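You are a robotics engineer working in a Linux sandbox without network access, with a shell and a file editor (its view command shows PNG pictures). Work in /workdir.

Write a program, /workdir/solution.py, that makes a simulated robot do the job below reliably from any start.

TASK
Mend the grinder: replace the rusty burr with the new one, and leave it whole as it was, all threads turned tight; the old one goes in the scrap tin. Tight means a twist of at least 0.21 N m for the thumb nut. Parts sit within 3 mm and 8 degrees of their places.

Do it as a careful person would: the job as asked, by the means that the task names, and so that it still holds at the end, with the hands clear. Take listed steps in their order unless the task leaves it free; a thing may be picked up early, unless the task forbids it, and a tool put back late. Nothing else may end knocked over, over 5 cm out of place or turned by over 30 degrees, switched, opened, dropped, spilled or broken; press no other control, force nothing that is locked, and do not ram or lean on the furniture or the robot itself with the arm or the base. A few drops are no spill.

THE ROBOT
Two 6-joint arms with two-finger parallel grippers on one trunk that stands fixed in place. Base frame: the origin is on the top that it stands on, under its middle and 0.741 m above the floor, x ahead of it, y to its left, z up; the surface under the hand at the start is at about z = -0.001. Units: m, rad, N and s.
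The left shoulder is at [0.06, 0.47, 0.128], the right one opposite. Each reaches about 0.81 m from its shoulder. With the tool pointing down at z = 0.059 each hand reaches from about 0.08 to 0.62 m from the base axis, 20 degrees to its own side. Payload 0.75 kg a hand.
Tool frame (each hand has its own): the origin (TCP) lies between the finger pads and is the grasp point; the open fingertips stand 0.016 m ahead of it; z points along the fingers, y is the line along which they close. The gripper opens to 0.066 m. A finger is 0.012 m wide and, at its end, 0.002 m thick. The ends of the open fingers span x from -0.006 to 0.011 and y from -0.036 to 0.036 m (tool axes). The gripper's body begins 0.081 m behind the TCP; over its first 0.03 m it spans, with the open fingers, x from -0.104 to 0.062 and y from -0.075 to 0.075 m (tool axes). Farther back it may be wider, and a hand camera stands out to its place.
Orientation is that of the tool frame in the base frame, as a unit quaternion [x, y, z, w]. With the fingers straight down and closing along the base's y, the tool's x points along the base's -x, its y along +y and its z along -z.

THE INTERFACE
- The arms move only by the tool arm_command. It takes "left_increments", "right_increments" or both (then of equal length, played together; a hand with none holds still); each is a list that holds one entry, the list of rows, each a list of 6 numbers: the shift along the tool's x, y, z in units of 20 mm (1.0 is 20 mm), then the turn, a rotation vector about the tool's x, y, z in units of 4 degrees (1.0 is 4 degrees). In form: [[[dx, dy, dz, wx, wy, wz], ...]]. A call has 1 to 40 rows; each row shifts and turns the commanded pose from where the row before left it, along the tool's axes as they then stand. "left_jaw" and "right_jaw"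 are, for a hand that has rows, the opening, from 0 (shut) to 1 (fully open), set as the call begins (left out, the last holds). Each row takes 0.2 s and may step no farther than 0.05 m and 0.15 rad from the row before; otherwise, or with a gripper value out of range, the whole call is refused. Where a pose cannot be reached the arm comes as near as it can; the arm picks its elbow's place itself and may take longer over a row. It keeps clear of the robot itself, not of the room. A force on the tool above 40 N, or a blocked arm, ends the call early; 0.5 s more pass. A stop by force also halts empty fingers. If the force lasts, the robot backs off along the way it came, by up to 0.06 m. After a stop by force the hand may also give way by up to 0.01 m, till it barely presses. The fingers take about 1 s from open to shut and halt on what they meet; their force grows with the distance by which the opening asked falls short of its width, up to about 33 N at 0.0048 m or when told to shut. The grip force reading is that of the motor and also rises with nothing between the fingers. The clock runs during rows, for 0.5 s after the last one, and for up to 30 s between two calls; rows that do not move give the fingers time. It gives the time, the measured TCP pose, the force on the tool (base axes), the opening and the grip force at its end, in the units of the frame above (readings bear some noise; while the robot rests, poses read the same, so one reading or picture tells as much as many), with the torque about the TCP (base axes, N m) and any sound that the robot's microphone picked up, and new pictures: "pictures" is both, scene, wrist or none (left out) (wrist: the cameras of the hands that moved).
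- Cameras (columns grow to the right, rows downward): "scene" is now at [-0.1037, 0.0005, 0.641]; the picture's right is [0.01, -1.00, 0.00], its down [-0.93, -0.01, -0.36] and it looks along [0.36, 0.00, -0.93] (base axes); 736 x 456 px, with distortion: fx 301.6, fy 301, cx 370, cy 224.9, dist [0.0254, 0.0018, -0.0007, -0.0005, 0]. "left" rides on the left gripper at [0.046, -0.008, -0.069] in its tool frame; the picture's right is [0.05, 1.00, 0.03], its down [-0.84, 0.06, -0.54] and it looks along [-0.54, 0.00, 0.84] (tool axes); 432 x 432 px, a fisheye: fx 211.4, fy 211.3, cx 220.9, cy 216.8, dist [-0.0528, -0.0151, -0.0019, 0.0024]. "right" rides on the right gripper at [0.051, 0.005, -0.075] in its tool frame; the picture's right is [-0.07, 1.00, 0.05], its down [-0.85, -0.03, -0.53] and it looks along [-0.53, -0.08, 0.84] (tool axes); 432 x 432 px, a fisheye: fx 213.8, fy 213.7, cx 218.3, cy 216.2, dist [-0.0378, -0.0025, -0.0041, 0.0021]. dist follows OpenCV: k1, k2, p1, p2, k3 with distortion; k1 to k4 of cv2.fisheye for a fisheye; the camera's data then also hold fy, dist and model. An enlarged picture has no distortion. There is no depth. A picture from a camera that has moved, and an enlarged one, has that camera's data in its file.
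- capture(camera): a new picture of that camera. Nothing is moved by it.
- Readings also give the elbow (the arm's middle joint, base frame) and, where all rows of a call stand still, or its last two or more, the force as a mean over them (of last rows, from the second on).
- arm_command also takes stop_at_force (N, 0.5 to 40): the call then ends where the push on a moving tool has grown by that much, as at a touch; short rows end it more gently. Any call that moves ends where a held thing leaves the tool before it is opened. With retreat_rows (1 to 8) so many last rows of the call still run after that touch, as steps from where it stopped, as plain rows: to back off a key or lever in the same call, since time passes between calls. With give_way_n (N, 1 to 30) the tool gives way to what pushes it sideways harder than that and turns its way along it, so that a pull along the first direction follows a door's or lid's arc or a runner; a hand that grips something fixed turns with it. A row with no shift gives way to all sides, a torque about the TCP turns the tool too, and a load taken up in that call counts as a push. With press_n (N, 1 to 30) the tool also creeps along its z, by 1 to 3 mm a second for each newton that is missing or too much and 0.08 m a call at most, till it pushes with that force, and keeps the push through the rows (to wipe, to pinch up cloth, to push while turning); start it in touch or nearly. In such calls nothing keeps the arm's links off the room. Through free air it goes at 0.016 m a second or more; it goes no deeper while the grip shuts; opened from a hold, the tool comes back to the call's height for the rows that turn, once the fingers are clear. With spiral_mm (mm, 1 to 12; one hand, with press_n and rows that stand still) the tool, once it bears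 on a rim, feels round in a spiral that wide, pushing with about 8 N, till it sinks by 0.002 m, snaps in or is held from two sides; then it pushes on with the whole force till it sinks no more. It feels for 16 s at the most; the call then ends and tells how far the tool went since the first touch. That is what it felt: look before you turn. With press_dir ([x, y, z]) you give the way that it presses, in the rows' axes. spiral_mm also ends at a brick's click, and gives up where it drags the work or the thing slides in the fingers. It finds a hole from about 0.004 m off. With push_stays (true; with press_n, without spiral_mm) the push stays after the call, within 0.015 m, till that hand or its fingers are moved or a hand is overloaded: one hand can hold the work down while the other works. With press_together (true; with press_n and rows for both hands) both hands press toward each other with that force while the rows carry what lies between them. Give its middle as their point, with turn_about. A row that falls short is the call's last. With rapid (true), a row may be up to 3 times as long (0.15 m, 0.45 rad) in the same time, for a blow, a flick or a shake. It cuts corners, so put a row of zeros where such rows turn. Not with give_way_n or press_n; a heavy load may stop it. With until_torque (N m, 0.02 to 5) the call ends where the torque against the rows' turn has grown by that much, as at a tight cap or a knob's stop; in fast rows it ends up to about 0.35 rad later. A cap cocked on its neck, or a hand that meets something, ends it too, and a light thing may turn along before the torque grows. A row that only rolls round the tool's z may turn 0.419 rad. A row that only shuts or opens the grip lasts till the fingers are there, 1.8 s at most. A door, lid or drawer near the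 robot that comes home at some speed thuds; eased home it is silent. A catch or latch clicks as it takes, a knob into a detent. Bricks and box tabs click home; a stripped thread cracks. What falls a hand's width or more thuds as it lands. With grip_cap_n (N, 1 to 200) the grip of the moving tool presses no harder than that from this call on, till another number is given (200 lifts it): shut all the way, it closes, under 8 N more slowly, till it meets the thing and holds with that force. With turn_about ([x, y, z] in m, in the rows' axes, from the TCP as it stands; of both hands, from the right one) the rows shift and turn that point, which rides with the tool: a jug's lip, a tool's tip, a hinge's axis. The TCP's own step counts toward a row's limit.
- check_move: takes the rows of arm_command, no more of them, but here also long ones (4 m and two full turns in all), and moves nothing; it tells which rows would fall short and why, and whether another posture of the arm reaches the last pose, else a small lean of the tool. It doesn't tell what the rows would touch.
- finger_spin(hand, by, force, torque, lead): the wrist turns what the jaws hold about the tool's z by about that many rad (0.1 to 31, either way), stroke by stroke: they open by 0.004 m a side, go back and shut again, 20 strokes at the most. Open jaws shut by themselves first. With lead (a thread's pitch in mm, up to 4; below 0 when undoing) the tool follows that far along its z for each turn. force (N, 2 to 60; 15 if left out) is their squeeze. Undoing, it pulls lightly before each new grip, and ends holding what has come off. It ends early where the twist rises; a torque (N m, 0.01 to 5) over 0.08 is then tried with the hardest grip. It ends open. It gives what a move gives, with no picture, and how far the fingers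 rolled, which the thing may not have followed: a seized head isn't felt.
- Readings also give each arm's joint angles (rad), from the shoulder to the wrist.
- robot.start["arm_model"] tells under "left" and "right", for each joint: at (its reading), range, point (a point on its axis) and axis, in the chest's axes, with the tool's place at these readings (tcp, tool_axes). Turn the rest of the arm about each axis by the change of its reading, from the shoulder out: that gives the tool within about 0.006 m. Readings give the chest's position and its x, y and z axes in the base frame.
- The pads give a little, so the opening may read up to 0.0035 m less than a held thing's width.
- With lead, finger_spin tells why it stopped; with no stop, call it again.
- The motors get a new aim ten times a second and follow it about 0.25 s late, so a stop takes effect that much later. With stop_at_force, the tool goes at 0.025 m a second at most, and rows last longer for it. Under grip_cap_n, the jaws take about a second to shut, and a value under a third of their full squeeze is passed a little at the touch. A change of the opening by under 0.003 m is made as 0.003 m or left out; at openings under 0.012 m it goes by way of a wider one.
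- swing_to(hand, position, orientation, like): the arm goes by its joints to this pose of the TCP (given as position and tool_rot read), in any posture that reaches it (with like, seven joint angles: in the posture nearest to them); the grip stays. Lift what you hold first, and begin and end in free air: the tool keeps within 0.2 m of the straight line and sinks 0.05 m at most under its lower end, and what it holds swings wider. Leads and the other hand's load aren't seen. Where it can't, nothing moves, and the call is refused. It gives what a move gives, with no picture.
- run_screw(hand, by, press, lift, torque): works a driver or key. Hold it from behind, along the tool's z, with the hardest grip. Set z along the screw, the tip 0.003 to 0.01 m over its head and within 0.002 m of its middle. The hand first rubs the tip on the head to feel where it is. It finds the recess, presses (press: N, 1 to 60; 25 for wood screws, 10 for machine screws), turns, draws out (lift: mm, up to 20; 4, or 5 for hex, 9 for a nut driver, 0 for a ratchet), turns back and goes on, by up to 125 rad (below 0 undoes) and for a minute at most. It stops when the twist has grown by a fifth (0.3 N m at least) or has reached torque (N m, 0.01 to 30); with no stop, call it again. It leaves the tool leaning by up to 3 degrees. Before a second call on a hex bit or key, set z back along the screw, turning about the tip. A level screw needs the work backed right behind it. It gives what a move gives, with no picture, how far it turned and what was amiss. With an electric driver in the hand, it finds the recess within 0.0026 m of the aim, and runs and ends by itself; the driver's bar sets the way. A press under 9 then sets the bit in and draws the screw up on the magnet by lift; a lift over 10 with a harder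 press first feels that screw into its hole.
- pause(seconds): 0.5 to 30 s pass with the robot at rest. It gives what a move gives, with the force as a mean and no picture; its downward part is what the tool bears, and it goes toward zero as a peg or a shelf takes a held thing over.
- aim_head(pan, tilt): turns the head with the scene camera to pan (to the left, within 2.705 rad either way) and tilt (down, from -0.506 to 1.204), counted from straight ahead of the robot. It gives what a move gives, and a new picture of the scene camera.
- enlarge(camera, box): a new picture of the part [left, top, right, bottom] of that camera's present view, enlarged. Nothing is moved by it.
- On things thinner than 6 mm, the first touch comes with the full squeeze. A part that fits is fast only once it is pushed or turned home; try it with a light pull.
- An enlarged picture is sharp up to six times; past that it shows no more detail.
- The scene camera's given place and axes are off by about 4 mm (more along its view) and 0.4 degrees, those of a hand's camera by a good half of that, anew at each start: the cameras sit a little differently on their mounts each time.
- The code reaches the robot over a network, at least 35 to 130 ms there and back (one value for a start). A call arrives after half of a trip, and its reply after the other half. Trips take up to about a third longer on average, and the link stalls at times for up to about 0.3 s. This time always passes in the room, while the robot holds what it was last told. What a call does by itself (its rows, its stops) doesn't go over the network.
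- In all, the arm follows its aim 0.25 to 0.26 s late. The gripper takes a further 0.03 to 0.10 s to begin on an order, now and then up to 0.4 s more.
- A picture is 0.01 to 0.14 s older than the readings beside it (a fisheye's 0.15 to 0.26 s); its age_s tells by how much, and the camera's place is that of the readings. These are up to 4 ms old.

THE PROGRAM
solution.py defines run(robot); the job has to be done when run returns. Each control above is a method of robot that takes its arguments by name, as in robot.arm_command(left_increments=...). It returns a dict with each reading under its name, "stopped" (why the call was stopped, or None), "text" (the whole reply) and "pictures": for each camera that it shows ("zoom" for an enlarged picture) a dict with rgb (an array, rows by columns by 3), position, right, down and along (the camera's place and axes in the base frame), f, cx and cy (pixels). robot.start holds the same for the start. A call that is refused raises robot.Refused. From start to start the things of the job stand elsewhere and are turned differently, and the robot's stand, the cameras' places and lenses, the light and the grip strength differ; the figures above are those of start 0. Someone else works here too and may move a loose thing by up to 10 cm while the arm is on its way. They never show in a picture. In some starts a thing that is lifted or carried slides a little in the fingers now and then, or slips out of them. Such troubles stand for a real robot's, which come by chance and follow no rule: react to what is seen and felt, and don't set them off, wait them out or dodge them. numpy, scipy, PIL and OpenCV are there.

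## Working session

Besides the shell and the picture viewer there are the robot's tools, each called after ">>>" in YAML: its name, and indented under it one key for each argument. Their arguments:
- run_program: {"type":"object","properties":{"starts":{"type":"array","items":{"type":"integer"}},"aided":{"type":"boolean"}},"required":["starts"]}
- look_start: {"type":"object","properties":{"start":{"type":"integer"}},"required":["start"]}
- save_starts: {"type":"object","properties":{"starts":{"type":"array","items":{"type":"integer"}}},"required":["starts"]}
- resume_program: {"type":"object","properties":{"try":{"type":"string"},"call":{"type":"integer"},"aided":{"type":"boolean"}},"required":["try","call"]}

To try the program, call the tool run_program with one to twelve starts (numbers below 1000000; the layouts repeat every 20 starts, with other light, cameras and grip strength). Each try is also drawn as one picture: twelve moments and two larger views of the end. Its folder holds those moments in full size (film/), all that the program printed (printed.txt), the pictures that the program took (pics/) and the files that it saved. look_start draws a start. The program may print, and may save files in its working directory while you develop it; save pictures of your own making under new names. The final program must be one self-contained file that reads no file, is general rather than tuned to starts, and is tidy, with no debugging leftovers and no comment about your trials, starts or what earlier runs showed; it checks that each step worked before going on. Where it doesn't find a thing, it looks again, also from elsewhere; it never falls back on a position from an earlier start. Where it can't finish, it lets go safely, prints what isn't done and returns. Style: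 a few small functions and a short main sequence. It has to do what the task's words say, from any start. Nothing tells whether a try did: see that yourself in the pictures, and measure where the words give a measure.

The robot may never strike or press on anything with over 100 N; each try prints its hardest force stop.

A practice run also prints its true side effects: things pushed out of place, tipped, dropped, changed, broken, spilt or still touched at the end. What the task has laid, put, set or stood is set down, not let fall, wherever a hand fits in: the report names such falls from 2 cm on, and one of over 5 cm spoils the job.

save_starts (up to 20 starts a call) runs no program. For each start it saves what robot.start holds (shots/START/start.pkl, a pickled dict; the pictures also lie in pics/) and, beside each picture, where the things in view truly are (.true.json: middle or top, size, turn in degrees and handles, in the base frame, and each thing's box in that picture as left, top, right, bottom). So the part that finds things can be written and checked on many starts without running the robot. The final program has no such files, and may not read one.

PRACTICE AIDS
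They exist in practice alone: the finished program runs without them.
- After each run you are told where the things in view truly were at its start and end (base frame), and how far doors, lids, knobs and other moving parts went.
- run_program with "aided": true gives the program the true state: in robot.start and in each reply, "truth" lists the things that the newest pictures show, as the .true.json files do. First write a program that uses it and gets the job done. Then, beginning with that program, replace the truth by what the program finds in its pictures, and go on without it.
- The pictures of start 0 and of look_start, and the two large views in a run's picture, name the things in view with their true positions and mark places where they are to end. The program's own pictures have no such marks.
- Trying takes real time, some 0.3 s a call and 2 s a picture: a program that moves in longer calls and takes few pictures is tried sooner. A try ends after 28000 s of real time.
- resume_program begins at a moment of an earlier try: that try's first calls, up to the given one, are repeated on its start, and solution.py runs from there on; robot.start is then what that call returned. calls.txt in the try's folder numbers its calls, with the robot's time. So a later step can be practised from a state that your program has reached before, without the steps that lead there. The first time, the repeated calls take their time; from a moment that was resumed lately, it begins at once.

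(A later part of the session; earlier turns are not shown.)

```bash
cd /workdir/dev && sed -n 1,420p p4.py
```

```text
# ---------------------------------------------------------------- finding things

GRID = 4 * MM


class Bench:
    """The robot and all that is known about the table."""

    def __init__(self, robot):
        self.left, self.right = self.hands = Hand(robot, 'left'), Hand(robot, 'right')
        self.scene = Camera(robot, 'scene', robot.aim_head(pan=-0.05, tilt=1.1)['pictures']['scene'])
        self.base, self.tin = Thing('grinder', BASE, 360), Thing('scrap tin', TIN, 180)
        self.old, self.new, self.hopper, self.crank, self.nut = self.parts = make_parts()
        self.troubles = (Trouble, robot.Refused)

    @property
    def table(self):
        return self.base.pose[2, 3]

    @property
    def clear_height(self):
        return self.table + STUD_TIP + 22 * MM

    @property
    def stack(self):
        """The parts that sit on the shaft, lowest first."""
        return [part for part in self.parts if part.pose is not None and not self.holds(part)
                and norm((part.pose - self.base.pose)[:2, 3]) < 15 * MM]

    def holds(self, thing):
        return thing in (self.left.held, self.right.held)

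    def height(self, part):
        return part.pose[2, 3] - self.table

    def twist(self, part):
        return heading(inv(self.base.pose) @ part.pose)

    def on_shaft(self, height, twist=0):
        return self.base.pose @ pose(height * Z, twist * Z)

    def blinds(self, *but):
        return [(thing.shape, thing.pose) for thing in (self.base, *self.parts) if thing.pose is not None and thing not in but]


def chart(view, table):
    """A grid of points on the table, and how far each lies inside the bare part of it (below zero: outside)."""
    cells = np.moveaxis(np.mgrid[-0.25:0.62:GRID, -0.7:0.6:GRID, table:0.5], 0, -1)[:, :, 0]
    pixels = view.project(cells)
    contrast = cv2.morphologyEx(np.log(view.sample(view.tones, pixels)), cv2.MORPH_GRADIENT, np.ones((3, 3))).max(2)
    even = view.shows(pixels) & (contrast < 0.1)
    patches = cv2.connectedComponents(np.uint8(even), connectivity=4)[1]
    bare = np.uint8(patches == np.bincount(patches[even], minlength=1).argmax())
    return cells, GRID * (cv2.distanceTransform(bare, cv2.DIST_L2, 5) - cv2.distanceTransform(1 - bare, cv2.DIST_L2, 5))


def sweep(view, thing, table, nooks=()):
    """The few poses in which a thing fits the picture best, where something of its size interrupts the bare table
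    or near one of the poses `nooks`."""
    cells, room = chart(view, table)
    disc = cv2.getStructuringElement(cv2.MORPH_ELLIPSE, (2 * int(thing.radius / GRID) + 9,) * 2)
    lumps = cv2.erode(cv2.morphologyEx(np.uint8(room < 0), cv2.MORPH_TOPHAT, disc), np.ones((4, 4)))
    for nook in nooks:
        lumps |= norm(cells - nook[:3, 3], axis=2) < 0.04
    offsets = np.mgrid[-10:11, -10:11, :1].reshape(3, -1).T * 3 * MM
    found = []
    for cell in cells[::15, ::15][cv2.dilate(lumps, np.ones((25, 25)))[::15, ::15] > 0]:
        for T in (pose(cell) @ aspect for aspect in thing.aspects()):
            pixels, normals, slopes = view.edge_terms(*view.outline(thing.shape, T), T)
            pixels = pixels + np.moveaxis(slopes[..., :3] @ (offsets @ T[:3, :3]).T, -1, 0)
            support = view.edge_support(pixels, normals, 2) - view.edge_support(pixels, normals[:, ::-1] * (1, -1), 2)
            score = support @ (1 / (np.sum((normals @ normals.T) ** 16, axis=1) + 10))  # all directions count alike
            found.append((score.max(), pose(offsets[score.argmax()]) @ T))
    poses = []
    for _, T in sorted(found, key=lambda candidate: -candidate[0]):
        if len(poses) < 10 and all(norm((T - other)[:3, 3]) > 0.03 or T[:3, 2] @ other[:3, 2] < 0.3 for other in poses):
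            poses.append(T)
    return poses


def is_rusty(view, burr):
    red, green, _ = np.median(view.sample(view.tones - 25, view.project(apply(burr, BURR[0].outline[1:5, 1:] * Z))[None])[0], 0)
    return red > 1.4 * green


def sight(bench, camera, thing, guesses, doubt, spin=False, best=0.6):
    """Looks for a loose thing within `doubt` mm of some guesses. Where more than the share `best` of its edges is found,
    notes its pose and gives that share."""
    found = 0
    for guess in guesses:
        middle = apply(guess, thing.middle)
        view = camera.look(middle, thing.radius + (5 + 2 * doubt) * MM, bench.blinds(thing))
        loose = spread((doubt, doubt, 1.5 if camera is bench.scene else min(doubt, 6)), (2, 2, 10))
        for T in (guess @ turn for turn in (thing.spins if spin else thing.spins[:1])):
            (seen,), (share,) = fit(view, [thing.shape], [T], shared(pose(middle), loose, [T]) + spread(0, (0, 0, 8)), 110)
            if share > max(best, found) and (thing.shape is not BURR or is_rusty(view, seen) == (thing is bench.old)):
                thing.pose, found = seen, share
    return found


def clear(bench):
    for hand in bench.hands:
        hand.park()


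def cameras(bench):
    """The head's camera, then those of the hands from places over the table."""
    yield bench.scene
    for hand, x, y in ((bench.right, 0.28, -0.2), (bench.left, 0.28, 0.2), (bench.right, 0.14, -0.24), (bench.left, 0.14, 0.24)):
        hand.travel(pose((x, y, 0.29), hand.bearing(pose((x, y, 0))) * Z), bench.clear_height)
        yield hand
        hand.park()


def find(bench, thing):
    """Looks for a loose thing where it was last seen, else searches the shaft and the table for it."""
    if bench.holds(thing) or thing in bench.stack or thing.pose is not None and sight(bench, bench.scene, thing, [thing.pose], 6):
        return
    thing.pose, share = None, 0.6
    perches = [bench.on_shaft(height) for height in (thing.seat, SHOULDER - thing.mouth)] if thing in bench.parts else []
    nooks = [other.pose for other in (bench.base, bench.tin) if other.pose is not None]
    for camera in cameras(bench):
        share = sight(bench, camera, thing, sweep(camera.glance(), thing, bench.table, nooks) + perches, 4, True, share) or share
        if share > 0.71:
            break
    clear(bench)
    if thing.pose is None:
        raise Trouble(f'the {thing.name} is nowhere to be seen')


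def fit_grinder(bench, view, base, frame, doubt):
    """Fits the base, whose pose is uncertain about `frame`, together with the parts on it."""
    stack, guesses = bench.stack, [base]
    for part in stack:
        seated = part is not bench.nut and bench.height(part) < part.seat + 6 * MM
        guesses.append(base @ pose((part.seat if seated else bench.height(part)) * Z, bench.twist(part) * Z))
    prior = shared(frame, doubt, guesses) + block_diag(spread(0.01, 0.01), *(part.play for part in stack))
    return fit(view, [thing.shape for thing in (bench.base, *stack)], guesses, prior)


def find_grinder(bench):
    """Finds the grinder, and with it the table's height."""
    bench.base.pose = np.eye(4)
    stack = [bench.old, bench.hopper, bench.crank, bench.nut]
    for part in stack:
        part.pose = pose(min(part.seat, SHOULDER + 2 * MM) * Z)
    body = Thing('grinder', [BASE[0], *(Lathe(s.outline / MM, s.rings, s.limbs, at=(0, 0, 75)) for s in HOPPER[:2])], 1)
    for camera in cameras(bench):
        for guess in sweep(camera.glance(), body, 0):
            view = camera.look(apply(guess, 0.1 * Z), 0.12)
            (guess,), (share,) = fit(view, [body.shape], [guess], spread(8, (0.5, 0.5, 1)))
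            if share > 0.6:
                guesses = [pose(guess[:3, 3]) @ turn for turn in turns(24)]
                poses, _ = max((fit_grinder(bench, view, T, T, spread(2, (0.5, 0.5, 10))) for T in guesses),
                               key=lambda result: result[1].sum())
                bench.base.pose = pose(poses[0][:3, 3], heading(poses[0]) * Z)
                for part, T in zip(stack, poses[1:]):
                    part.pose = bench.base.pose @ inv(poses[0]) @ T
                return
    raise Trouble('the grinder is nowhere to be seen')


def locate(bench, hand, doubt):
    """Measures where the hand is against the grinder, and how the parts sit on it; true if the topmost is seen there."""
    stack = bench.stack
    view = hand.look(apply(bench.base.pose, 0.125 * Z), 0.07 + doubt * MM, bench.blinds(bench.base, *stack))
    poses, shares = fit_grinder(bench, view, bench.base.pose, hand.pose, spread(doubt, 0.35 * doubt))
    if shares[:3].max() < 0.6:
        raise Trouble(f'the {hand.name} hand does not see the grinder')
    fix = bench.base.pose @ inv(poses[0])
    hand.correct(fix @ hand.pose)
    for part, T in zip(stack, poses[1:]):
        part.pose = fix @ T
    return shares[-1] > 0.55


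def confirm(bench, hand, part, doubt):
    """Makes sure that a part is on top of the grinder."""
    if not locate(bench, hand, doubt):
        part.pose = None
        raise Trouble(f'the {part.name} is not on the shaft')


def free_places(bench, hand, part, stance):
    """Ways to put a part in that stance on a bare spot, well away from all else and in easy reach."""
    cells, room = chart(bench.scene.glance(), bench.table)
    for thing in (bench.base, bench.tin, *bench.parts):
        if thing.pose is not None and not bench.holds(thing):
            room = np.minimum(room, norm((cells - apply(thing.pose, thing.middle))[..., :2], axis=2) - thing.radius)
    reach, from_mast, from_grinder = (norm((cells - point)[..., :2], axis=2)
                                      for point in (hand.shoulder, -0.03 * X, bench.base.pose[:3, 3]))
    score = (np.minimum(room - part.radius, 0.055) + np.minimum(from_mast - 0.22, 0) + 0.5 * np.minimum(reach - 0.27, 0)
             - 0.1 * from_grinder)
    score[(reach < 0.21) | (reach > 0.45) | (room < part.radius + 0.01)] = -np.inf
    if score.max() == -np.inf:
        raise Trouble(f'there is no room to put the {part.name} down')
    alike = turns(part.period / DEG) if tilt(stance) > 0.5 else [np.eye(4)]
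    return [pose(cells.reshape(-1, 3)[score.argmax()]) @ turn @ stance @ spin for turn in turns(20) for spin in alike]


# ---------------------------------------------------------------- choosing grasps

def obstacles(bench, part, place):
    """Points on the robot's mast and on the things that a hand may run into when it has the part at that place."""
    ring = np.array([turn[:3, 0] for turn in turns(30)])
    points = [t * bench.scene.lens.pose[:3, 3] + ring * (0.05 if t < 0.07 else 0.035) for t in np.arange(0, 0.8, 0.03)]
    beneath = (bench.base, *bench.stack) if norm((place - bench.base.pose)[:2, 3]) < 0.03 else ()
    return np.vstack(points + [apply(thing.pose, thing.points[::2]) for thing in (bench.base, *bench.parts)
                               if thing.pose is not None and thing not in (part, *beneath)])


def awkwardness(bench, hand, part, place, grasp):
    """How hard it is to get at the part in that place with that grasp."""
    T, floor = place @ grasp, part.bottom(place)
    gap = apply(T, KNUCKLES)[:, 2].min() - floor
    rise = max(bench.clear_height + grasp[2, 3] - T[2, 3], 0)
    way = [raised(T, h) for h in np.linspace(0, rise, 4)]
    if floor < bench.table + 0.04:
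        way += [raised(T @ pose(STANDOFF * Z), h) for h in (0, rise / 2)]
    cost = 0.5 * tilt(T) + beyond((floor - apply(T, FINGERTIPS)[:, 2].min()) / (8 * MM))
    for W in way:
        cost += hand.strain(W)
        if cost == np.inf:
            return cost
    points = obstacles(bench, part, place)
    p = np.vstack([apply(inv(W), points) for W in way])[:, None]
    gap = min(gap, norm(np.maximum(np.maximum(HAND_BOXES[:, 0] - p, p - HAND_BOXES[:, 1]), 0), axis=2).min())
    return cost + 40 * max(0.03 - gap, 0) + beyond((5 * MM - gap) / (7 * MM))


def choose_place(bench, hand, part, grasp, places):
    """The place that is easiest with this grasp, and how awkward it is."""
    costs = [awkwardness(bench, hand, part, place, grasp) for place in places]
    return places[np.argmin(costs)], min(costs)


def choose_grasp(bench, hand, part, grasps, places):
    """The grasp that best suits both where the part is and one of the places that it is to go to, if any does."""
    costs = [awkwardness(bench, hand, part, part.pose, grasp) for grasp in grasps]
    best, least = None, BARELY
    for i in np.argsort(costs):
        if costs[i] < least - 0.1:
            cost = costs[i] + choose_place(bench, hand, part, grasps[i], places)[1]
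            best, least = (grasps[i], cost) if cost < least else (best, least)
    return best


def need_grasp(bench, hand, part, grasps, places):
    grasp = choose_grasp(bench, hand, part, grasps, places)
    if grasp is None:
        raise Trouble(f'the {hand.name} hand cannot get at the {part.name}')
    return grasp


# ---------------------------------------------------------------- taking and putting

def face_grinder(bench, hand):
    """Brings the open hand to where it sees the whole grinder, and finds out where it truly is."""
    facing = pose(bench.base.pose[:3, 3], hand.bearing(bench.base.pose) * Z)
    views = [facing @ pose((-0.03 - 0.1 * lean, 0, 0.245 - 0.05 * lean), -lean * Y) for lean in (0.1, 0.3, 0.5, 0.7)]
    hand.open()
    hand.travel(min(views, key=hand.strain), bench.clear_height)
    locate(bench, hand, 9)


def come_over(bench, hand, part, grasp):
    """Brings the hand over a part on the shaft and looks at it closely; gives the hand's pose at that grasp."""
    def goal():
        return pose(apply(part.pose, grasp[:3, 3]), heading(part.pose) * Z) @ pose(-grasp[:3, 3]) @ grasp

    hand.travel(raised(goal(), bench.clear_height + 5 * MM - goal()[2, 3]), bench.clear_height - 10 * MM)
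    confirm(bench, hand, part, 3)
    return goal()


def take_off(bench, hand, part, places):
    """Draws the topmost part off the shaft."""
    if part is bench.nut:
        unscrew(bench, hand)
    else:
        face_grinder(bench, hand)
        if not hand.lower(come_over(bench, hand, part, need_grasp(bench, hand, part, part.grasps, places))):
            raise Trouble(f'something is in the way to the {part.name}')
        hand.close(part)
    if not hand.lift(bench.clear_height - part.pose[2, 3]):
        hand.open()
        raise Trouble(f'the {part.name} does not come off')


def look_again(bench, hand, thing, doubt, spin=False):
    if not sight(bench, hand, thing, [thing.pose], doubt, spin):
        thing.pose = None
        raise Trouble(f'the {thing.name} is not where it should be')


def pick_up(bench, hand, part, grasps, places):
    """Takes a part from the table, looking at it twice on the way in."""
    hand.open()
    hand.travel(part.pose @ need_grasp(bench, hand, part, grasps, places) @ pose(STANDOFF * Z), bench.clear_height)
    look_again(bench, hand, part, 10, spin=True)
    grasp = need_grasp(bench, hand, part, grasps, places)
    ready = part.pose @ grasp @ pose(STANDOFF * Z)
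    hand.travel(ready, bench.clear_height if norm(ready - hand.pose) > 0.6 else 0)
    hand.go(part.pose @ grasp @ pose(0.035 * Z), 0.5)
    look_again(bench, hand, part, 4)
    if not hand.lower(part.pose @ grasp, up=(part.pose @ grasp)[:3, 2]):
        raise Trouble(f'something is in the way to the {part.name}')
    hand.close(part)


def hover(bench, hand, places, height):
    """Carries the held part to that height over the easiest of the places, and gives that place."""
    place, cost = choose_place(bench, hand, hand.held, hand.grasp, places)
    if cost == np.inf:
        raise Trouble(f'the place for the {hand.held.name} is out of reach')
    hand.travel(raised(place @ hand.grasp, height), bench.clear_height)
    return place


def set_down(bench, hand, place):
    """Stands the held part on the place below it, and looks whether it stays there."""
    part = hand.held
    hand.see_held()
    hand.go(raised(place @ hand.grasp, 0.035), 0.5)
    if hand.lower(raised(place @ hand.grasp, -0.025), 0.043) or part.pose[2, 3] > place[2, 3] + 0.018:
        raise Trouble(f'the {part.name} finds no footing')
    hand.open()
    hand.lift(0.06, hand.pose[:3, 2])
    look_again(bench, hand, part, 4)


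def rescue(bench, hand, part):
    """Moves a part that lies badly to a free spot, turning it up to a quarter turn toward its foot."""
    hand.park()
    places = free_places(bench, hand, part, part.stances[int(tilt(part.pose) > 2.3)])
    pick_up(bench, hand, part, part.rescues, places)
    set_down(bench, hand, hover(bench, hand, places, 0.05))


def fetch(bench, hand, part, places):
    """Gets a part into the hand, wherever it is, with a grasp that suits one of the places."""
    if part in bench.stack:
        take_off(bench, hand, part, places)
    elif hand.held is not part:
        for _ in range(2):
            if tilt(part.pose) > 0.5 or choose_grasp(bench, hand, part, part.grasps, places) is None:
                rescue(bench, hand, part)
        pick_up(bench, hand, part, part.grasps, places)


def put_away(bench, hand):
    """Sets down what the hand holds on a free spot."""
    hand.park()
    set_down(bench, hand, hover(bench, hand, free_places(bench, hand, hand.held, hand.held.stances[0]), 0.05))


def line_up(bench, hand, seat):
    """Brings the held part exactly over the stud."""
    part, over = hand.held, raised(seat, STUD_TIP + 18 * MM - hand.held.seat)
    aside = [over @ hand.grasp @ pose(side * (15 * MM + part.middle[2] / 2) * Y) for side in (1.3, -1.3)]
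    hand.travel(min(aside, key=hand.strain), bench.clear_height)
    if not hand.see_held() or awkwardness(bench, hand, part, seat, hand.grasp) == np.inf:
        put_away(bench, hand)
        raise Trouble(f'the {part.name} sits askew in the fingers')
    locate(bench, hand, 6)
    hand.go(over @ hand.grasp, 0.5)
    hand.see_held()
    hand.settle(over @ hand.grasp, 0.7 * MM)


def put_on(bench, hand, seat):
    """Lowers the held part over the shaft down to its seat."""
    part = hand.held
    line_up(bench, hand, seat)
    entry, through = STUD_TIP - part.mouth - part.seat, max(SHOULDER - part.mouth - 4 * MM - part.seat, 2 * MM)
    for _ in range(3):
        if not hand.lower(raised(seat, through) @ hand.grasp, entry - through + 2 * MM):
            hand.feel()
    if bench.height(part) < part.seat + through + 2 * MM:
        hand.lower(raised(seat, -8 * MM) @ hand.grasp, 12 * MM, guided=True)
    if bench.height(part) > part.seat + 3 * MM:
        raise Trouble(f'the {part.name} does not go down to its seat')
    hand.open()
    hand.lift(bench.clear_height + 10 * MM - hand.pose[2, 3])


# ---------------------------------------------------------------- the nut

def at_nut(bench, height, twist, lean):
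    return bench.on_shaft(height + NUT_GRIP * MM, twist) @ pose(turn=-lean * Y)


def choose_stroke(bench, hand):
    """The hand's lean, and its twists at the two ends of the longest stroke round the shaft that the arm allows."""
    ahead = hand.bearing(bench.base.pose) - heading(bench.base.pose)
    for arc, lean in np.radians([(315, 0), (135, 12), (90, 12), (90, 22), (45, 30)]):
        twists = ahead + np.linspace(-arc, arc, 9) / 2
        if all(hand.strain(at_nut(bench, bench.nut.seat + 12 * MM, twist, lean)) < BARELY for twist in twists):
            return lean, twists[[0, -1]]
    raise Trouble('the thumb nut is out of reach')


def come_down_to_nut(bench, hand):
    nut = bench.nut
    face_grinder(bench, hand)
    lean, ends = choose_stroke(bench, hand)
    hand.lower(raised(come_over(bench, hand, nut, inv(nut.pose) @ at_nut(bench, bench.height(nut), ends.mean(), lean)), 3 * MM))
    return lean, ends


def grip_nut(bench, hand, lean, first, last):
    """Takes the nut by the flats next to the twist `first`; gives the turn that is left until `last`."""
    nut, over = bench.nut, (18 if lean else 3) * MM
    if lean:  # a leaning hand sways as it turns, so it has to pass over the crank's knob
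        hand.lift(over)
    hand.go(at_nut(bench, bench.height(nut) + over, first, lean), 1 if lean else 1.8, rapid=True)
    near = first + np.sign(last - first) * 17 * DEG
    for _ in range(4):
```

```bash
cd /workdir/dev && sed -n 421,900p p4.py
```

```text
        confirm(bench, hand, nut, 2)
        twist = near + wrap(bench.twist(nut) - near, nut.period)
        hand.lower(at_nut(bench, bench.height(nut) + 3 * MM, twist, lean))
        hand.settle(at_nut(bench, bench.height(nut), twist, lean), 1.3 * MM)
        hand.close(nut)
        if 7.5 * MM < hand.grasp[2, 3] < 16 * MM:
            return last - twist
        hand.open()
    raise Trouble('the fingers get no good hold of the thumb nut')


def turn_nut(bench, hand, turn, **options):
    axis = bench.base.pose[:3, 3]
    return hand.move(pose(axis + LEAD * turn * Z, turn * Z) @ pose(-axis) @ hand.pose, **options)


def unscrew(bench, hand):
    """Turns the nut until it comes away at a light pull."""
    nut = bench.nut
    lean, (first, last) = come_down_to_nut(bench, hand)
    for _ in range(70):
        turn = grip_nut(bench, hand, lean, first, last)
        height = nut.pose[2, 3] + LEAD * turn
        turn_nut(bench, hand, turn)
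        if height > bench.table + nut.seat - 2 * MM and hand.tug(height + 2.5 * MM):
            return
        hand.open()
    raise Trouble('the thumb nut does not come loose')


def run_down(bench, hand, turn):
    """Screws the nut on by that turn, pressing lightly until its thread has taken; false if it gets stiff."""
    height = bench.height(bench.nut)
    options = dict(press_n=1, press_dir=hand.down) if height > bench.nut.seat - 1.5 * MM else {}
    free = turn_nut(bench, hand, turn, pace=0.4 if height < SHOULDER + 2.5 * MM else 1, until_torque=0.15, **options)
    if bench.height(bench.nut) > bench.nut.seat + 4 * MM:
        raise Trouble('the thumb nut has come off its thread')
    hand.open()
    return free


def wring(bench, hand):
    """Turns the nut on by small steps; true once the twist reads twice what counts as tight, as friction adds to it."""
    twists = [0]
    while len(twists) < 40 and min(twists[-2:]) < 2 * TIGHT:
        turn_nut(bench, hand, -DEG)
        twists.append(hand.torque[2])
    hand.open()
    return min(twists[-2:]) >= 2 * TIGHT


# ---------------------------------------------------------------- the steps of the job

def survey(bench):
    for hand in bench.hands:
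        hand.calibrate()
    find_grinder(bench)


def lay_aside(bench, part):
    hand = bench.right
    find(bench, part)
    if part in bench.stack or hand.held is part:
        places = free_places(bench, hand, part, part.stances[0])
        fetch(bench, hand, part, places)
        set_down(bench, hand, hover(bench, hand, places, 0.05))


def in_tin(bench, part):
    return np.all(np.abs(apply(inv(bench.tin.pose) @ part.pose, part.middle)) < (0.06, 0.045, 0.04))


def scrap(bench, part):
    hand, tin = bench.left, bench.tin
    find(bench, tin)
    find(bench, part)
    if not in_tin(bench, part):
        places = [pose(apply(tin.pose, 4 * MM * Z)) @ turn for turn in turns(20)]
        fetch(bench, hand, part, places)
        place = hover(bench, hand, places, 0.1)
        hand.see_held()
        look_again(bench, hand, tin, 10)
        set_down(bench, hand, pose(apply(tin.pose, 4 * MM * Z), heading(place) * Z))
        hand.park()
        find(bench, tin)
    if not in_tin(bench, part):
        raise Trouble(f'the {part.name} is not in the scrap tin')


def is_seated(bench, part):
    confirm(bench, bench.right, part, 3)
    return bench.height(part) < part.seat + 2 * MM and (part is bench.nut or abs(wrap(bench.twist(part), part.period)) < 6 * DEG)


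def mount(bench, part):
    hand = bench.right
    find(bench, part)
    if part in bench.stack:
        face_grinder(bench, hand)
        if is_seated(bench, part):
            return
    seats = [bench.on_shaft(part.seat) @ turn for turn in turns(part.period / DEG)]
    fetch(bench, hand, part, seats)
    put_on(bench, hand, choose_place(bench, hand, part, hand.grasp, seats)[0])
    if not is_seated(bench, part):
        raise Trouble(f'the {part.name} does not sit right')


def tighten(bench, nut):
    hand = bench.right
    if nut not in bench.stack:
        mount(bench, nut)
    lean, (last, first) = come_down_to_nut(bench, hand)
    for _ in range(70):
        if not run_down(bench, hand, grip_nut(bench, hand, lean, first, last)):
            grip_nut(bench, hand, lean, (first + last) / 2 + 45 * DEG, last)
            if wring(bench, hand):
                confirm(bench, hand, nut, 2)
                if bench.height(nut) < SHOULDER + 2 * MM:
                    return
    raise Trouble('the thumb nut does not get tight')


def let_go(bench):
    for hand in bench.hands:
        if hand.held:
            put_away(bench, hand)
            hand.park()


def attempt(bench, job, *things):
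    """Does a step, starting over after trouble; false if it never works."""
    for _ in range(7):
        try:
            clear(bench)
            job(bench, *things)
            return True
        except bench.troubles as trouble:
            print(f'Trouble: {trouble}.')
    return False


def run(robot):
    bench = Bench(robot)
    steps = [('find the grinder', survey),
             *((f'take off the {part.name}', lay_aside, part) for part in (bench.nut, bench.crank, bench.hopper)),
             ('put the rusty burr in the scrap tin', scrap, bench.old),
             *((f'put on the {part.name}', mount, part) for part in (bench.new, bench.hopper, bench.crank, bench.nut)),
             ('tighten the thumb nut', tighten, bench.nut),
             ('check that the rusty burr is still in the scrap tin', scrap, bench.old)]
    while steps and attempt(bench, *steps[0][1:]):
        steps.pop(0)
    left_over = [words for words, *_ in steps] + ([] if attempt(bench, let_go) else ['get the hands clear'])
    print(f'Not done: {"; ".join(left_over)}.' if left_over else 'The grinder is mended.')
```

```bash
cd /workdir/dev && cat p1.py p2.py log.py
```

```text
"""Mends the grinder: takes off nut, crank and hopper, swaps the rusty burr for the new one and builds it up again.

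Every thing is found by fitting the edges of its shape to pictures. Poses are 4 x 4 matrices in the table's frame:
the robot's base frame, as the scene camera tells it.
"""
import cv2
import numpy as np
from numpy.linalg import inv, norm
from scipy.linalg import block_diag
from scipy.spatial import ConvexHull
from scipy.spatial.transform import Rotation

MM, DEG = 0.001, np.pi / 180
X, Y, Z = np.eye(3)


class Trouble(Exception):
    """A step did not work."""


# ---------------------------------------------------------------- poses

def pose(position=(0, 0, 0), turn=(0, 0, 0)):
    T = np.eye(4)
    T[:3, :3], T[:3, 3] = Rotation.from_rotvec(turn).as_matrix(), position
    return T


def step(v):
    return pose(v[:3], v[3:])


def unstep(T):
    return np.r_[T[:3, 3], Rotation.from_matrix(T[:3, :3]).as_rotvec()]


def apply(T, points):
    return np.asarray(points) @ T[:3, :3].T + T[:3, 3]


def unit(v):
    return v / (norm(v, axis=-1, keepdims=True) + 1e-12)


def raised(T, height, up=Z):
    return pose(height * up) @ T


def tilt(T):
    return np.arccos(np.clip(T[2, 2], -1, 1))


def heading(T):
    """The turn about the vertical that is left when a pose is tipped upright."""
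    return np.arctan2(T[1, 0] - T[0, 1], T[0, 0] + T[1, 1])


def turns(stride, period=360):
    return [pose(turn=angle * DEG * Z) for angle in np.arange(0, period - 0.5, stride)]


def wrap(angle, period=2 * np.pi):
    return (angle + period / 2) % period - period / 2


def spread(mm, degrees):
    """The covariance of a step with these deviations along and about its axes."""
    return np.diag(np.r_[np.broadcast_to(mm, 3) * MM, np.broadcast_to(degrees, 3) * DEG] ** 2)


def shared(frame, covariance, poses):
    """The joint covariance of the steps of poses that ride on a frame whose own step has this covariance."""
    links = [inv(T) @ frame for T in poses]
    A = np.vstack([np.block([[L[:3, :3], np.cross(L[:3, 3], L[:3, :3].T).T], [np.zeros((3, 3)), L[:3, :3]]]) for L in links])
    return A @ covariance @ A.T


# ---------------------------------------------------------------- shapes (given in mm)

class Lathe:
    """A turned solid with a closed (radius, height) outline. The corners in `rings` show as circles, the sides in
    `limbs` as silhouettes; `lobes` makes its outermost radius wave eight times round."""

    def __init__(self, outline, rings, limbs=(), at=(0, 0, 0), turn=(0, 0, 0), lobes=0):
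        self.outline, self.pose = np.array(outline) * MM, pose(np.array(at) * MM, np.radians(turn))
        self.rings, self.limbs, self.lobes = rings, limbs, lobes * MM
        corners = np.minimum(self.outline, (self.outline[:, 0].max() - self.lobes, 1))
        section = cv2.fillPoly(np.zeros((800, 300), np.uint8), [np.int32(np.round(corners * 4000)) + (0, 2)], 1)
        self.section = cv2.erode(section, np.ones((5, 5), np.uint8))

    def holds(self, points):
        p = apply(inv(self.pose), points) * 4000
        row, column = np.clip(p[..., 2] + 2.5, 0, 799), np.minimum(np.hypot(p[..., 0], p[..., 1]) + 0.5, 299)
        return self.section[row.astype(int), column.astype(int)] > 0

    def edges(self, eye):
        for r, z in self.outline[list(self.rings)]:
            a = np.linspace(0, 2 * np.pi, 64 if self.lobes else int(24 + r / MM * 1.6), endpoint=False) + [[0], [1e-3]]
            r = r - self.lobes * np.cos(8 * a) * (r == self.outline[:, 0].max())
            points, ahead = apply(self.pose, np.stack([r * np.cos(a), r * np.sin(a), 0 * a + z], -1))
            yield points, unit(ahead - points)
        x, y, h = apply(inv(self.pose), eye)
        for i in self.limbs:
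            (r0, z0), (r1, z1) = self.outline[i:i + 2]
            cosine = (r0 + (r1 - r0) * (h - z0) / (z1 - z0)) / np.hypot(x, y)
            for a in np.arctan2(y, x) + np.array([1, -1]) * np.arccos(cosine) if abs(cosine) < 0.95 else ():
                out = np.array([np.cos(a), np.sin(a), 0])
                yield line(*apply(self.pose, [r0 * out + z0 * Z, r1 * out + z1 * Z]))


class Hull:
    """The convex solid round some corners; `paths` lists the runs of corners whose sides show."""

    def __init__(self, corners, paths=(), solid=True):
        self.corners, self.paths = np.array(corners) * MM, paths
        self.faces = np.unique(ConvexHull(self.corners).equations.round(6), axis=0) if solid else np.array([[0, 0, 0, 1]])

    def holds(self, points):
        return np.all(points @ self.faces[:, :3].T + self.faces[:, 3] < -0.3 * MM, axis=-1)

    def edges(self, eye):
        return (line(*self.corners[[a, b]]) for path in self.paths for a, b in zip(path, path[1:]))


class Tray(Hull):
    """A box of which only the silhouette shows; its corners are the ends of its sides' top edges, then of those below."""

    def edges(self, eye):
        for top, foot in zip(*self.corners.reshape(2, -1, 2, 3)):
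            yield line(*(foot if np.cross(top[1] - top[0], Z) @ (eye - top[0]) > 0 else top))


def box(low, high, paths=(), solid=True):
    """Corners 0 to 3 run round its top, the first two along x; 4 to 7 lie under them."""
    (x0, y0, z0), (x1, y1, z1) = low, high
    return Hull([(x, y, z) for z in (z1, z0) for x, y in ((x0, y0), (x1, y0), (x1, y1), (x0, y1))], paths, solid)


def square(half, height):
    return box((-half, -half, height), (half, half, height), [(0, 1, 2, 3, 0)], solid=False)


def line(a, b):
    n = int(5 + norm(b - a) / (4 * MM))
    return a + np.outer((np.arange(n) + 0.5) / n, b - a), np.tile(unit(b - a), (n, 1))


def all_edges(shape, eye):
    """Points on the edges of a list of solids, and the tangents there."""
    return [np.vstack(column) for column in zip(*(edge for solid in shape for edge in solid.edges(eye)))]


# ---------------------------------------------------------------- fitting shapes to pictures

class View:
    """A picture; `pose` is that of its camera (right, down, along), `blinds` the (shape, pose) pairs that hide things."""

    def __init__(self, picture, camera=None, blinds=()):
        self.rgb, self.blinds = np.ascontiguousarray(picture['rgb'][..., :3]), list(blinds)
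        self.size = np.array(self.rgb.shape[1::-1])
        self.f = np.array([picture['f'], picture.get('fy', picture['f'])])
        self.centre = np.array([picture['cx'], picture['cy']])
        self.dist, self.fisheye = np.array(picture.get('dist', np.zeros(5)), float), picture.get('model') == 'fisheye'
        axes = Rotation.from_matrix(np.array([picture[k] for k in ('right', 'down', 'along')]).T)
        self.pose = pose(picture['position'], axes.as_rotvec()) if camera is None else camera
        self.tones = cv2.GaussianBlur(self.rgb.astype(np.float32) + 25, (0, 0), 0.8)
        self.maps = {}

    def project(self, points):
        p, k = apply(inv(self.pose), points), self.dist
        if self.fisheye:
            r = np.hypot(p[..., 0], p[..., 1])[..., None] + 1e-12
            t = np.arctan2(r, p[..., 2:])
            return self.centre + self.f * p[..., :2] / r * t * np.polyval([*k[3::-1], 1], t * t)
        q = p[..., :2] / np.maximum(p[..., 2:], 1e-3)
        rr = np.minimum(np.sum(q * q, -1, keepdims=True), 3)
        q = q * (1 + k[0] * rr + k[1] * rr * rr + 2 * (q @ k[3:1:-1])[..., None]) + rr * k[3:1:-1]
        return self.centre + self.f * q

    def shows(self, pixels, margin=3):
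        inside = np.all((pixels > margin) & (pixels < self.size - 1 - margin), axis=-1)
        return inside & (norm(pixels - self.centre, axis=-1) < self.size[0] / 2 - margin) if self.fisheye else inside

    def sample(self, image, pixels):
        pixels = pixels.astype(np.float32)
        return cv2.remap(image, pixels[..., 0], pixels[..., 1], cv2.INTER_LINEAR, borderMode=cv2.BORDER_REPLICATE)

    def outline(self, shape, T, others=()):
        """The points and tangents of a shape's edges that are in sight, in its own frame."""
        eye = self.pose[:3, 3]
        points, tangents = all_edges(shape, apply(inv(T), eye))
        placed = apply(T, points)
        seen = self.shows(self.project(placed))
        depths = np.minimum(np.cumsum(np.linspace(0.001, 0.004, 80)), norm(eye - placed, axis=1)[:, None])
        rays = placed[:, None] + unit(eye - placed)[:, None] * depths[..., None]
        for blind, B in [(shape, T), *others, *self.blinds]:
            for solid in blind:
                seen[seen] = ~solid.holds(apply(inv(B), rays[seen])).any(1)
        return points[seen], tangents[seen]

    def edge_terms(self, points, tangents, T):
        """Their pixels, normals and the pixels' change with a small step of the pose."""
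        pixels = self.project(apply(T, points))
        normals = unit(self.project(apply(T, points + 1e-5 * tangents)) - pixels)[:, ::-1] * (1, -1)
        slopes = np.stack([self.project(apply(T @ step(d), points)) - pixels for d in np.eye(6) * 1e-5], -1) / 1e-5
        return pixels, normals, slopes

    def edge_support(self, pixels, normals, slack):
        """How sure it is that an edge with that normal runs within `slack` pixels of each pixel."""
        if slack not in self.maps:
            gx, gy = (cv2.Sobel(self.tones, cv2.CV_32F, *d) / 8 / self.tones for d in ((1, 0), (0, 1)))
            xx, yy, xy = ((a * b).sum(2) for a, b in ((gx, gx), (gy, gy), (gx, gy)))
            contrast, angle = np.hypot(xx - yy, 2 * xy), np.arctan2(2 * xy, xx - yy)
            maps = (contrast / (contrast + 0.003) * np.maximum(np.cos(angle - k * np.pi / 4), 0) ** 2 for k in range(8))
            disc = cv2.getStructuringElement(cv2.MORPH_ELLIPSE, (2 * (slack // 2) + 1,) * 2)
            self.maps[slack] = np.array([cv2.GaussianBlur(cv2.dilate(np.float32(m), disc), (0, 0), slack / 2) for m in maps])
        u, v = np.moveaxis(np.clip(pixels + 0.5, 0, self.size - 1).astype(int), -1, 0)
        return self.maps[slack][np.round(np.arctan2(normals[:, 1], normals[:, 0]) / np.pi * 8).astype(int) % 8, v, u]

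    def edge_offsets(self, pixels, normals, reach):
        """How far along its normal each pixel is from the likeliest edge, and that edge's weight."""
        s = np.arange(-reach - 3, reach + 4.0)
        rays = pixels[:, None] + normals[:, None] * s[:, None]
        profile = sum(self.sample(self.tones, rays + k * normals[:, None, ::-1] * (1, -1)) for k in range(-2, 3)) / 5
        slope = (profile[:, 2:] - profile[:, :-2]) / 2
        g, contrast = norm(slope, axis=2), norm(slope / profile[:, 1:-1], axis=2)[:, 1:-1]
        before, peak, after = g[:, :-2], g[:, 1:-1], g[:, 2:]
        weight = contrast ** 2 / (contrast ** 2 + 0.04 ** 2) * ((peak >= before) & (peak > after) & (contrast > 0.015))
        where = s[2:-2] + 0.5 * (after - before) / np.maximum(2 * peak - before - after, 1e-6)
        best = np.arange(len(g)), np.argmax(weight * np.exp(-(s[2:-2] / reach) ** 2), axis=1)
        return np.clip(where[best], -99, 99), weight[best]


def outlines(view, shapes, poses):
    bodies = list(zip(shapes, poses))
    return [view.outline(*body, bodies[:i] + bodies[i + 1:]) for i, body in enumerate(bodies)]


def joint_terms(view, edges, poses):
    pixels, normals, slopes = zip(*(view.edge_terms(*edge, T) for edge, T in zip(edges, poses)))
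    slopes = block_diag(*(s.reshape(-1, 6) for s in slopes)).reshape(-1, 2, 6 * len(poses))
    return np.vstack(pixels), np.vstack(normals), slopes


def stepped(poses, steps):
    return [T @ step(d) for T, d in zip(poses, steps.reshape(-1, 6))]


def search(view, shapes, poses, prior):
    """The poses, within the covariance `prior` of those given, whose edges lie best on those of the picture."""
    rng = np.random.default_rng(0)
    pixels, normals, slopes = joint_terms(view, outlines(view, shapes, poses), poses)
    mean, cloud = np.zeros(len(prior)), prior
    for _ in range(6 if len(pixels) else 0):
        steps = rng.multivariate_normal(mean, cloud, 1200)
        moves = np.float32(steps @ slopes.reshape(-1, len(prior)).T).reshape(len(steps), -1, 2)
        support = view.edge_support(pixels + moves, normals, int(np.clip(moves.std(0).mean() / 3 + 0.5, 2, 10)))
        elite = steps[np.argsort(0.002 * np.sum(steps @ inv(prior) * steps, 1) - support.mean(1))[:40]]
        mean, cloud = elite[:10].mean(0), 1.3 * np.cov(elite.T) + 0.02 * cloud
    return stepped(poses, mean)


def fit(view, shapes, guesses, prior, least=30):
    """Fits shapes to a picture together; gives their poses and, for each, the share of its edge points in sight
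    (or of `least` points) that were found."""
    poses, firmness = search(view, shapes, guesses, prior), inv(prior)
    for reaches in ((6, 4, 3), (3, 2, 2)):
        edges = outlines(view, shapes, poses)
        counts = np.array([len(points) for points, _ in edges])
        if not counts.any():
            return guesses, np.zeros(len(shapes))
        for reach in reaches:
            pixels, normals, slopes = joint_terms(view, edges, poses)
            offset, weight = view.edge_offsets(pixels, normals, reach)
            J, d = np.einsum('ni,nij->nj', normals, slopes), np.zeros(len(prior))
            back = np.concatenate([unstep(inv(T) @ guess) for T, guess in zip(poses, guesses)])
            for _ in range(4):
                w = weight / (1 + ((offset - J @ d) / (0.4 * reach)) ** 2) ** 2 / 4
                d = np.linalg.solve(J.T * w @ J + firmness, J.T @ (w * offset) + firmness @ back)
            poses = stepped(poses, d)
    found = (np.abs(offset - J @ d) < 1.5) * np.minimum(2 * weight, 1)
    return poses, np.bincount(np.repeat(np.arange(len(shapes)), counts), found, len(shapes)) / np.maximum(counts, least)


# ---------------------------------------------------------------- the grinder's parts, each standing on z = 0

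BASE = [Lathe([(0, 0), (57.6, 0), (57.6, 7.3), (42, 8), (34.1, 29), (35.6, 60), (39.7, 66), (39.7, 74.3), (35.85, 75),
               (35.85, 83), (28.8, 83), (28.8, 75), (0, 75)], (1, 2, 7, 9, 10), (3, 4, 6, 8)),
        *(Lathe([(0, 7), (3.6, 7), (3.6, 12.2), (0, 12.2)], (2,), at=(x, y, 0)) for x in (35.4, -35.4) for y in (35.4, -35.4)),
        Lathe([(0, 0), (10.5, 0), (10.5, 35), (0, 35)], (2,), (1,), at=(0, -30, 52.5), turn=(112, 0, 0)),
        box((-4.25, -4.25, 75), (4.25, 4.25, 164), [(0, 1, 2, 3, 0), (0, 4), (1, 5), (2, 6), (3, 7)]),
        Lathe([(0, 164), (3.8, 164), (3.8, 175.3), (3.05, 176.8), (0, 176.8)], (3,), (1,))]
HOPPER = [Lathe([(22.3, 0), (26.7, 0), (26.7, 32), (45.85, 67.9), (42.3, 67.9), (22.3, 32)], (1, 3, 4, 5), (1, 2)),
          Lathe([(6.9, 54), (12.5, 54), (12.5, 78), (6.9, 78)], (2, 3), (1,)),
          *(box((x, -4.9, 62), (x + 30, 4.9, 67.3), [(0, 1), (2, 3)]) for x in (12, -42))]
CRANK = [Lathe([(5, 0), (14, 0), (14, 12), (5, 12)], (1, 2), (1,)), square(4.8, 0), square(4.8, 12),
         box((13, -7.1, 1.2), (77, 7.1, 5.7), [(0, 1), (2, 3), (4, 5), (6, 7)]),
         Lathe([(0, 6), (6.5, 6), (6.5, 16), (10.8, 20.5), (10.8, 33), (8, 36), (0, 36)], (3, 4), (3,), at=(69.9, 0, 0))]
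NUT = [Lathe([(4.25, 0), (9.8, 0), (9.8, 5.5), (14.68, 5.5), (14.68, 17), (4.25, 17)], range(6), (1,), lobes=1.07)]
BURR = [Lathe([(5, 0), (18.9, 0), (18.9, 4.5), (11, 25.6), (10.5, 25.6), (10.5, 44), (5, 44)], (1, 4, 5), (1, 2, 4)),
        square(4.84, 0), square(4.84, 44)]
TIN_SIDES = [(-57, -50), (57, -50), (65, -42), (65, 42), (57, 50), (-57, 50), (-65, 42), (-65, -42)]
TIN = [Tray([(x, y, z) for z in (26.5, 4.5) for x, y in TIN_SIDES])]

STUD_TIP, SHOULDER, LEAD, NUT_GRIP, TIGHT = 176.8 * MM, 164 * MM, 1.25 * MM / (2 * np.pi), 11, 0.21
FINGER = [(9.5, 0.1, 16.8), (-0.6, -0.1, 16), (16.3, 17.8, -20), (-13.9, 3.6, -20),
          (23, 35.5, -57), (-27, 7.2, -56), (23, 7.2, -57), (-27, 35.5, -57)]


def fingers(width):
    """The two fingers in the tool's frame."""
    return [Hull((FINGER + width / 2 / MM * Y) * (1, side, 1), [(2, 0, 1, 3)]) for side in (1, -1)]


def pinches(point, twists, leans):
    """Poses of a hand that pinches a part at this point (mm), turned against it and leaning by these degrees."""
    return [pose(np.array(point) * MM, twist * DEG * Z) @ pose(turn=-lean * DEG * Y) for twist in twists for lean in leans]


class Thing:
    """Something on the table. It looks the same after a turn by `period` degrees and may lie tipped over by one of `tips`
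    (degrees about x, then y). `pose` is where it was last seen."""

    def __init__(self, name, shape, period, tips=()):
        self.name, self.shape, self.period, self.pose = name, shape, period * DEG, None
        self.points = all_edges(shape, X)[0]
        self.middle = (self.points.min(0) + self.points.max(0)) / 2
        self.radius = norm(self.points - self.middle, axis=1).max()
        self.spins = turns(min(30, period / 2), period) if period < 360 else [np.eye(4)]
        tipped = [pose(turn=y * DEG * Y) @ pose(turn=x * DEG * X) @ pose(-self.middle) for x, y in tips]
        self.stances = [pose(-self.middle * (1, 1, 0)), *(raised(T, -self.bottom(T)) for T in tipped)]

    def bottom(self, T):
        return apply(T, self.points)[:, 2].min()

    def aspects(self):
        """The ways in which it may lie on a spot that look different from afar."""
        return [turn @ stance for stance in self.stances
                for turn in turns(15, 360 if abs(stance[2, 2]) < 0.9 else self.period / DEG if self.period > 2 else 1)]


class Part(Thing):
    """A part that goes on the shaft, at the height `seat` with this `play` (mm, degrees); its hole begins `mouth` over its
    foot. `grasps` are for fitting it, `rescues` for getting it back on its foot."""

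    def __init__(self, name, shape, period, tips, seat, play, grasps, rescues, mouth=0):
        super().__init__(name, shape, period, tips)
        self.seat, self.mouth, self.play, self.grasps, self.rescues = seat * MM, mouth * MM, spread(*play), grasps, rescues


def make_parts():
    """The rusty and the new burr, the hopper, the crank and the thumb nut."""
    steep, all_round, flats = range(-55, 70, 5), range(0, 360, 15), range(0, 360, 45)
    return [*(Part(name, BURR, 90, [(102, 0)], 75, (0.3, (0.5, 0.5, 4)),
                   pinches(35 * Z, all_round, range(0, 50, 10)), pinches(37 * Z, all_round, steep))
              for name in ('rusty burr', 'new burr')),
            Part('hopper', HOPPER, 180, [(74, 0)], 75, (0.5, (0.5, 0.5, 6)),
                 pinches(68 * Z, (-25, 0, 25, 155, 180, 205), range(0, 50, 10)),
                 pinches(71 * Z, (-35, -18, 0, 18, 35, 145, 162, 180, 198, 215), steep), mouth=54),
            Part('crank', CRANK, 360, [(81, 5), (-81, 5)], 154, ((0.4, 0.4, 1), (1.5, 5, 4)),
                 pinches(8.5 * Z, (160, 180, 200), (0, 10, 20)), pinches((70, 0, 28), all_round, steep)),
            Part('thumb nut', NUT, 45, [(90, 0), (180, 0)], 171.5, ((0.3, 0.3, 1.5), (1, 1, 15)),
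                 pinches(NUT_GRIP * Z, flats, (0, 10, 20)), pinches(11 * Z, flats, (-127, -37, -20, 0, 20, 40, 53, 143)))]


# ---------------------------------------------------------------- development log
import sys, time, pickle, os, traceback
from PIL import Image
np.set_printoptions(precision=3, suppress=True, linewidth=200)
_LOG = open('dev.log', 'w'); _N = [0]; _CALL = [0]; _FITS = []
def _say(*a): print(*a, file=_LOG, flush=True)
def _fmt(T):
    v = unstep(T); R = T[:3, :3]; h = heading(T); t = unstep(pose(turn=-h * Z) @ T)[3:]
    return f'({v[0]*1e3:.1f},{v[1]*1e3:.1f},{v[2]*1e3:.1f}|h{h/DEG:.1f} t{t[0]/DEG:.1f},{t[1]/DEG:.1f})'
def _who(depth=2):
    names = []; f = sys._getframe(depth)
    while f and f.f_code.co_name != 'run':
        if not f.f_code.co_name.startswith(('<', '_')): names.append(f.f_code.co_name)
        f = f.f_back
    return '<'.join(names[:3])
_NAMES = {id(BASE): 'base', id(HOPPER): 'hopper', id(CRANK): 'crank', id(NUT): 'nut', id(BURR): 'burr', id(TIN): 'tin'}
_fit = fit
def fit(view, shapes, guesses, prior, *a):
    poses, shares = _fit(view, shapes, guesses, prior, *a); _N[0] += 1
    names = [_NAMES.get(id(s), '?') for s in shapes]
    _say(f'  FIT{_N[0]} c{view.call} {_who()}', *(f'{n} {q:.2f} {_fmt(inv(g) @ T)}' for n, q, g, T in zip(names, shares, guesses, poses)))
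    _FITS.append(dict(n=_N[0], call=view.call, camera=view.pose, names=names, guesses=guesses, poses=poses, prior=prior, shares=shares, who=_who(),
                      blinds=[(_NAMES.get(id(s)) or float(s[0].corners[0, 1] * 2), T) for s, T in view.blinds]))
    return poses, shares
_vinit = View.__init__
def _vi(self, *a, **k): _vinit(self, *a, **k); self.call = _CALL[0]
View.__init__ = _vi
_note = Hand.note
def _nt(self, reply):
    try: _note(self, reply)
    finally:
        rel = _fmt(inv(_B[0].base.pose) @ (self.held.pose if self.held else self.pose)) if _B and _B[0].base.pose is not None else ''
        _say(f'c{_CALL[0]} t{reply["t"]:.0f} {self.name[0]} {_who()} {_fmt(self.pose)} {"P" if self.held else "H"}{rel} F{np.round(self.force).astype(int)} M{self.torque[2]:.2f} w{self.width*1e3:.1f}', (reply.get('stopped') or '')[:70], *(v for k, v in reply.items() if 'sound' in k or 'heard' in k))
Hand.note = _nt
_B = []
_binit = Bench.__init__
def _bi(self, robot): _binit(self, robot); _B.append(self)
Bench.__init__ = _bi
class _Spy:
    def __init__(self, robot): self._r = robot
    def __getattr__(self, name):
        value = getattr(self._r, name)
        if name in ('start', 'Refused'): return value
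        def call(**k):
            _CALL[0] += 1; r = value(**k)
            if r.get('truth'): _say('  TRUE', *(f"{t['name'][:6]}{np.round(np.array(t['centre'])*1e3).astype(int)}y{t['yaw']:.0f}t{t['tilt']}" for t in r['truth'] if 'centre' in t and t['name'] != 'leaflet'))
            return r
        return call
_Trouble = Trouble.__init__
def _ti(self, *a): _Trouble(self, *a); _say('TROUBLE', f'c{_CALL[0]}', *a); print(f'[c{_CALL[0]}]', end=' ')
Trouble.__init__ = _ti
_run = run
def run(robot):
    t0 = time.time()
    try: _run(_Spy(robot))
    except Trouble: pass
    except Exception as e: _say(traceback.format_exc()); print('CRASH', repr(e)[:150], [f.name for f in traceback.extract_tb(e.__traceback__)][-4:])
    finally: pickle.dump(_FITS, open('fits.pkl', 'wb')); print(f'real {time.time()-t0:.0f}s cpu {time.process_time():.0f}s')
```

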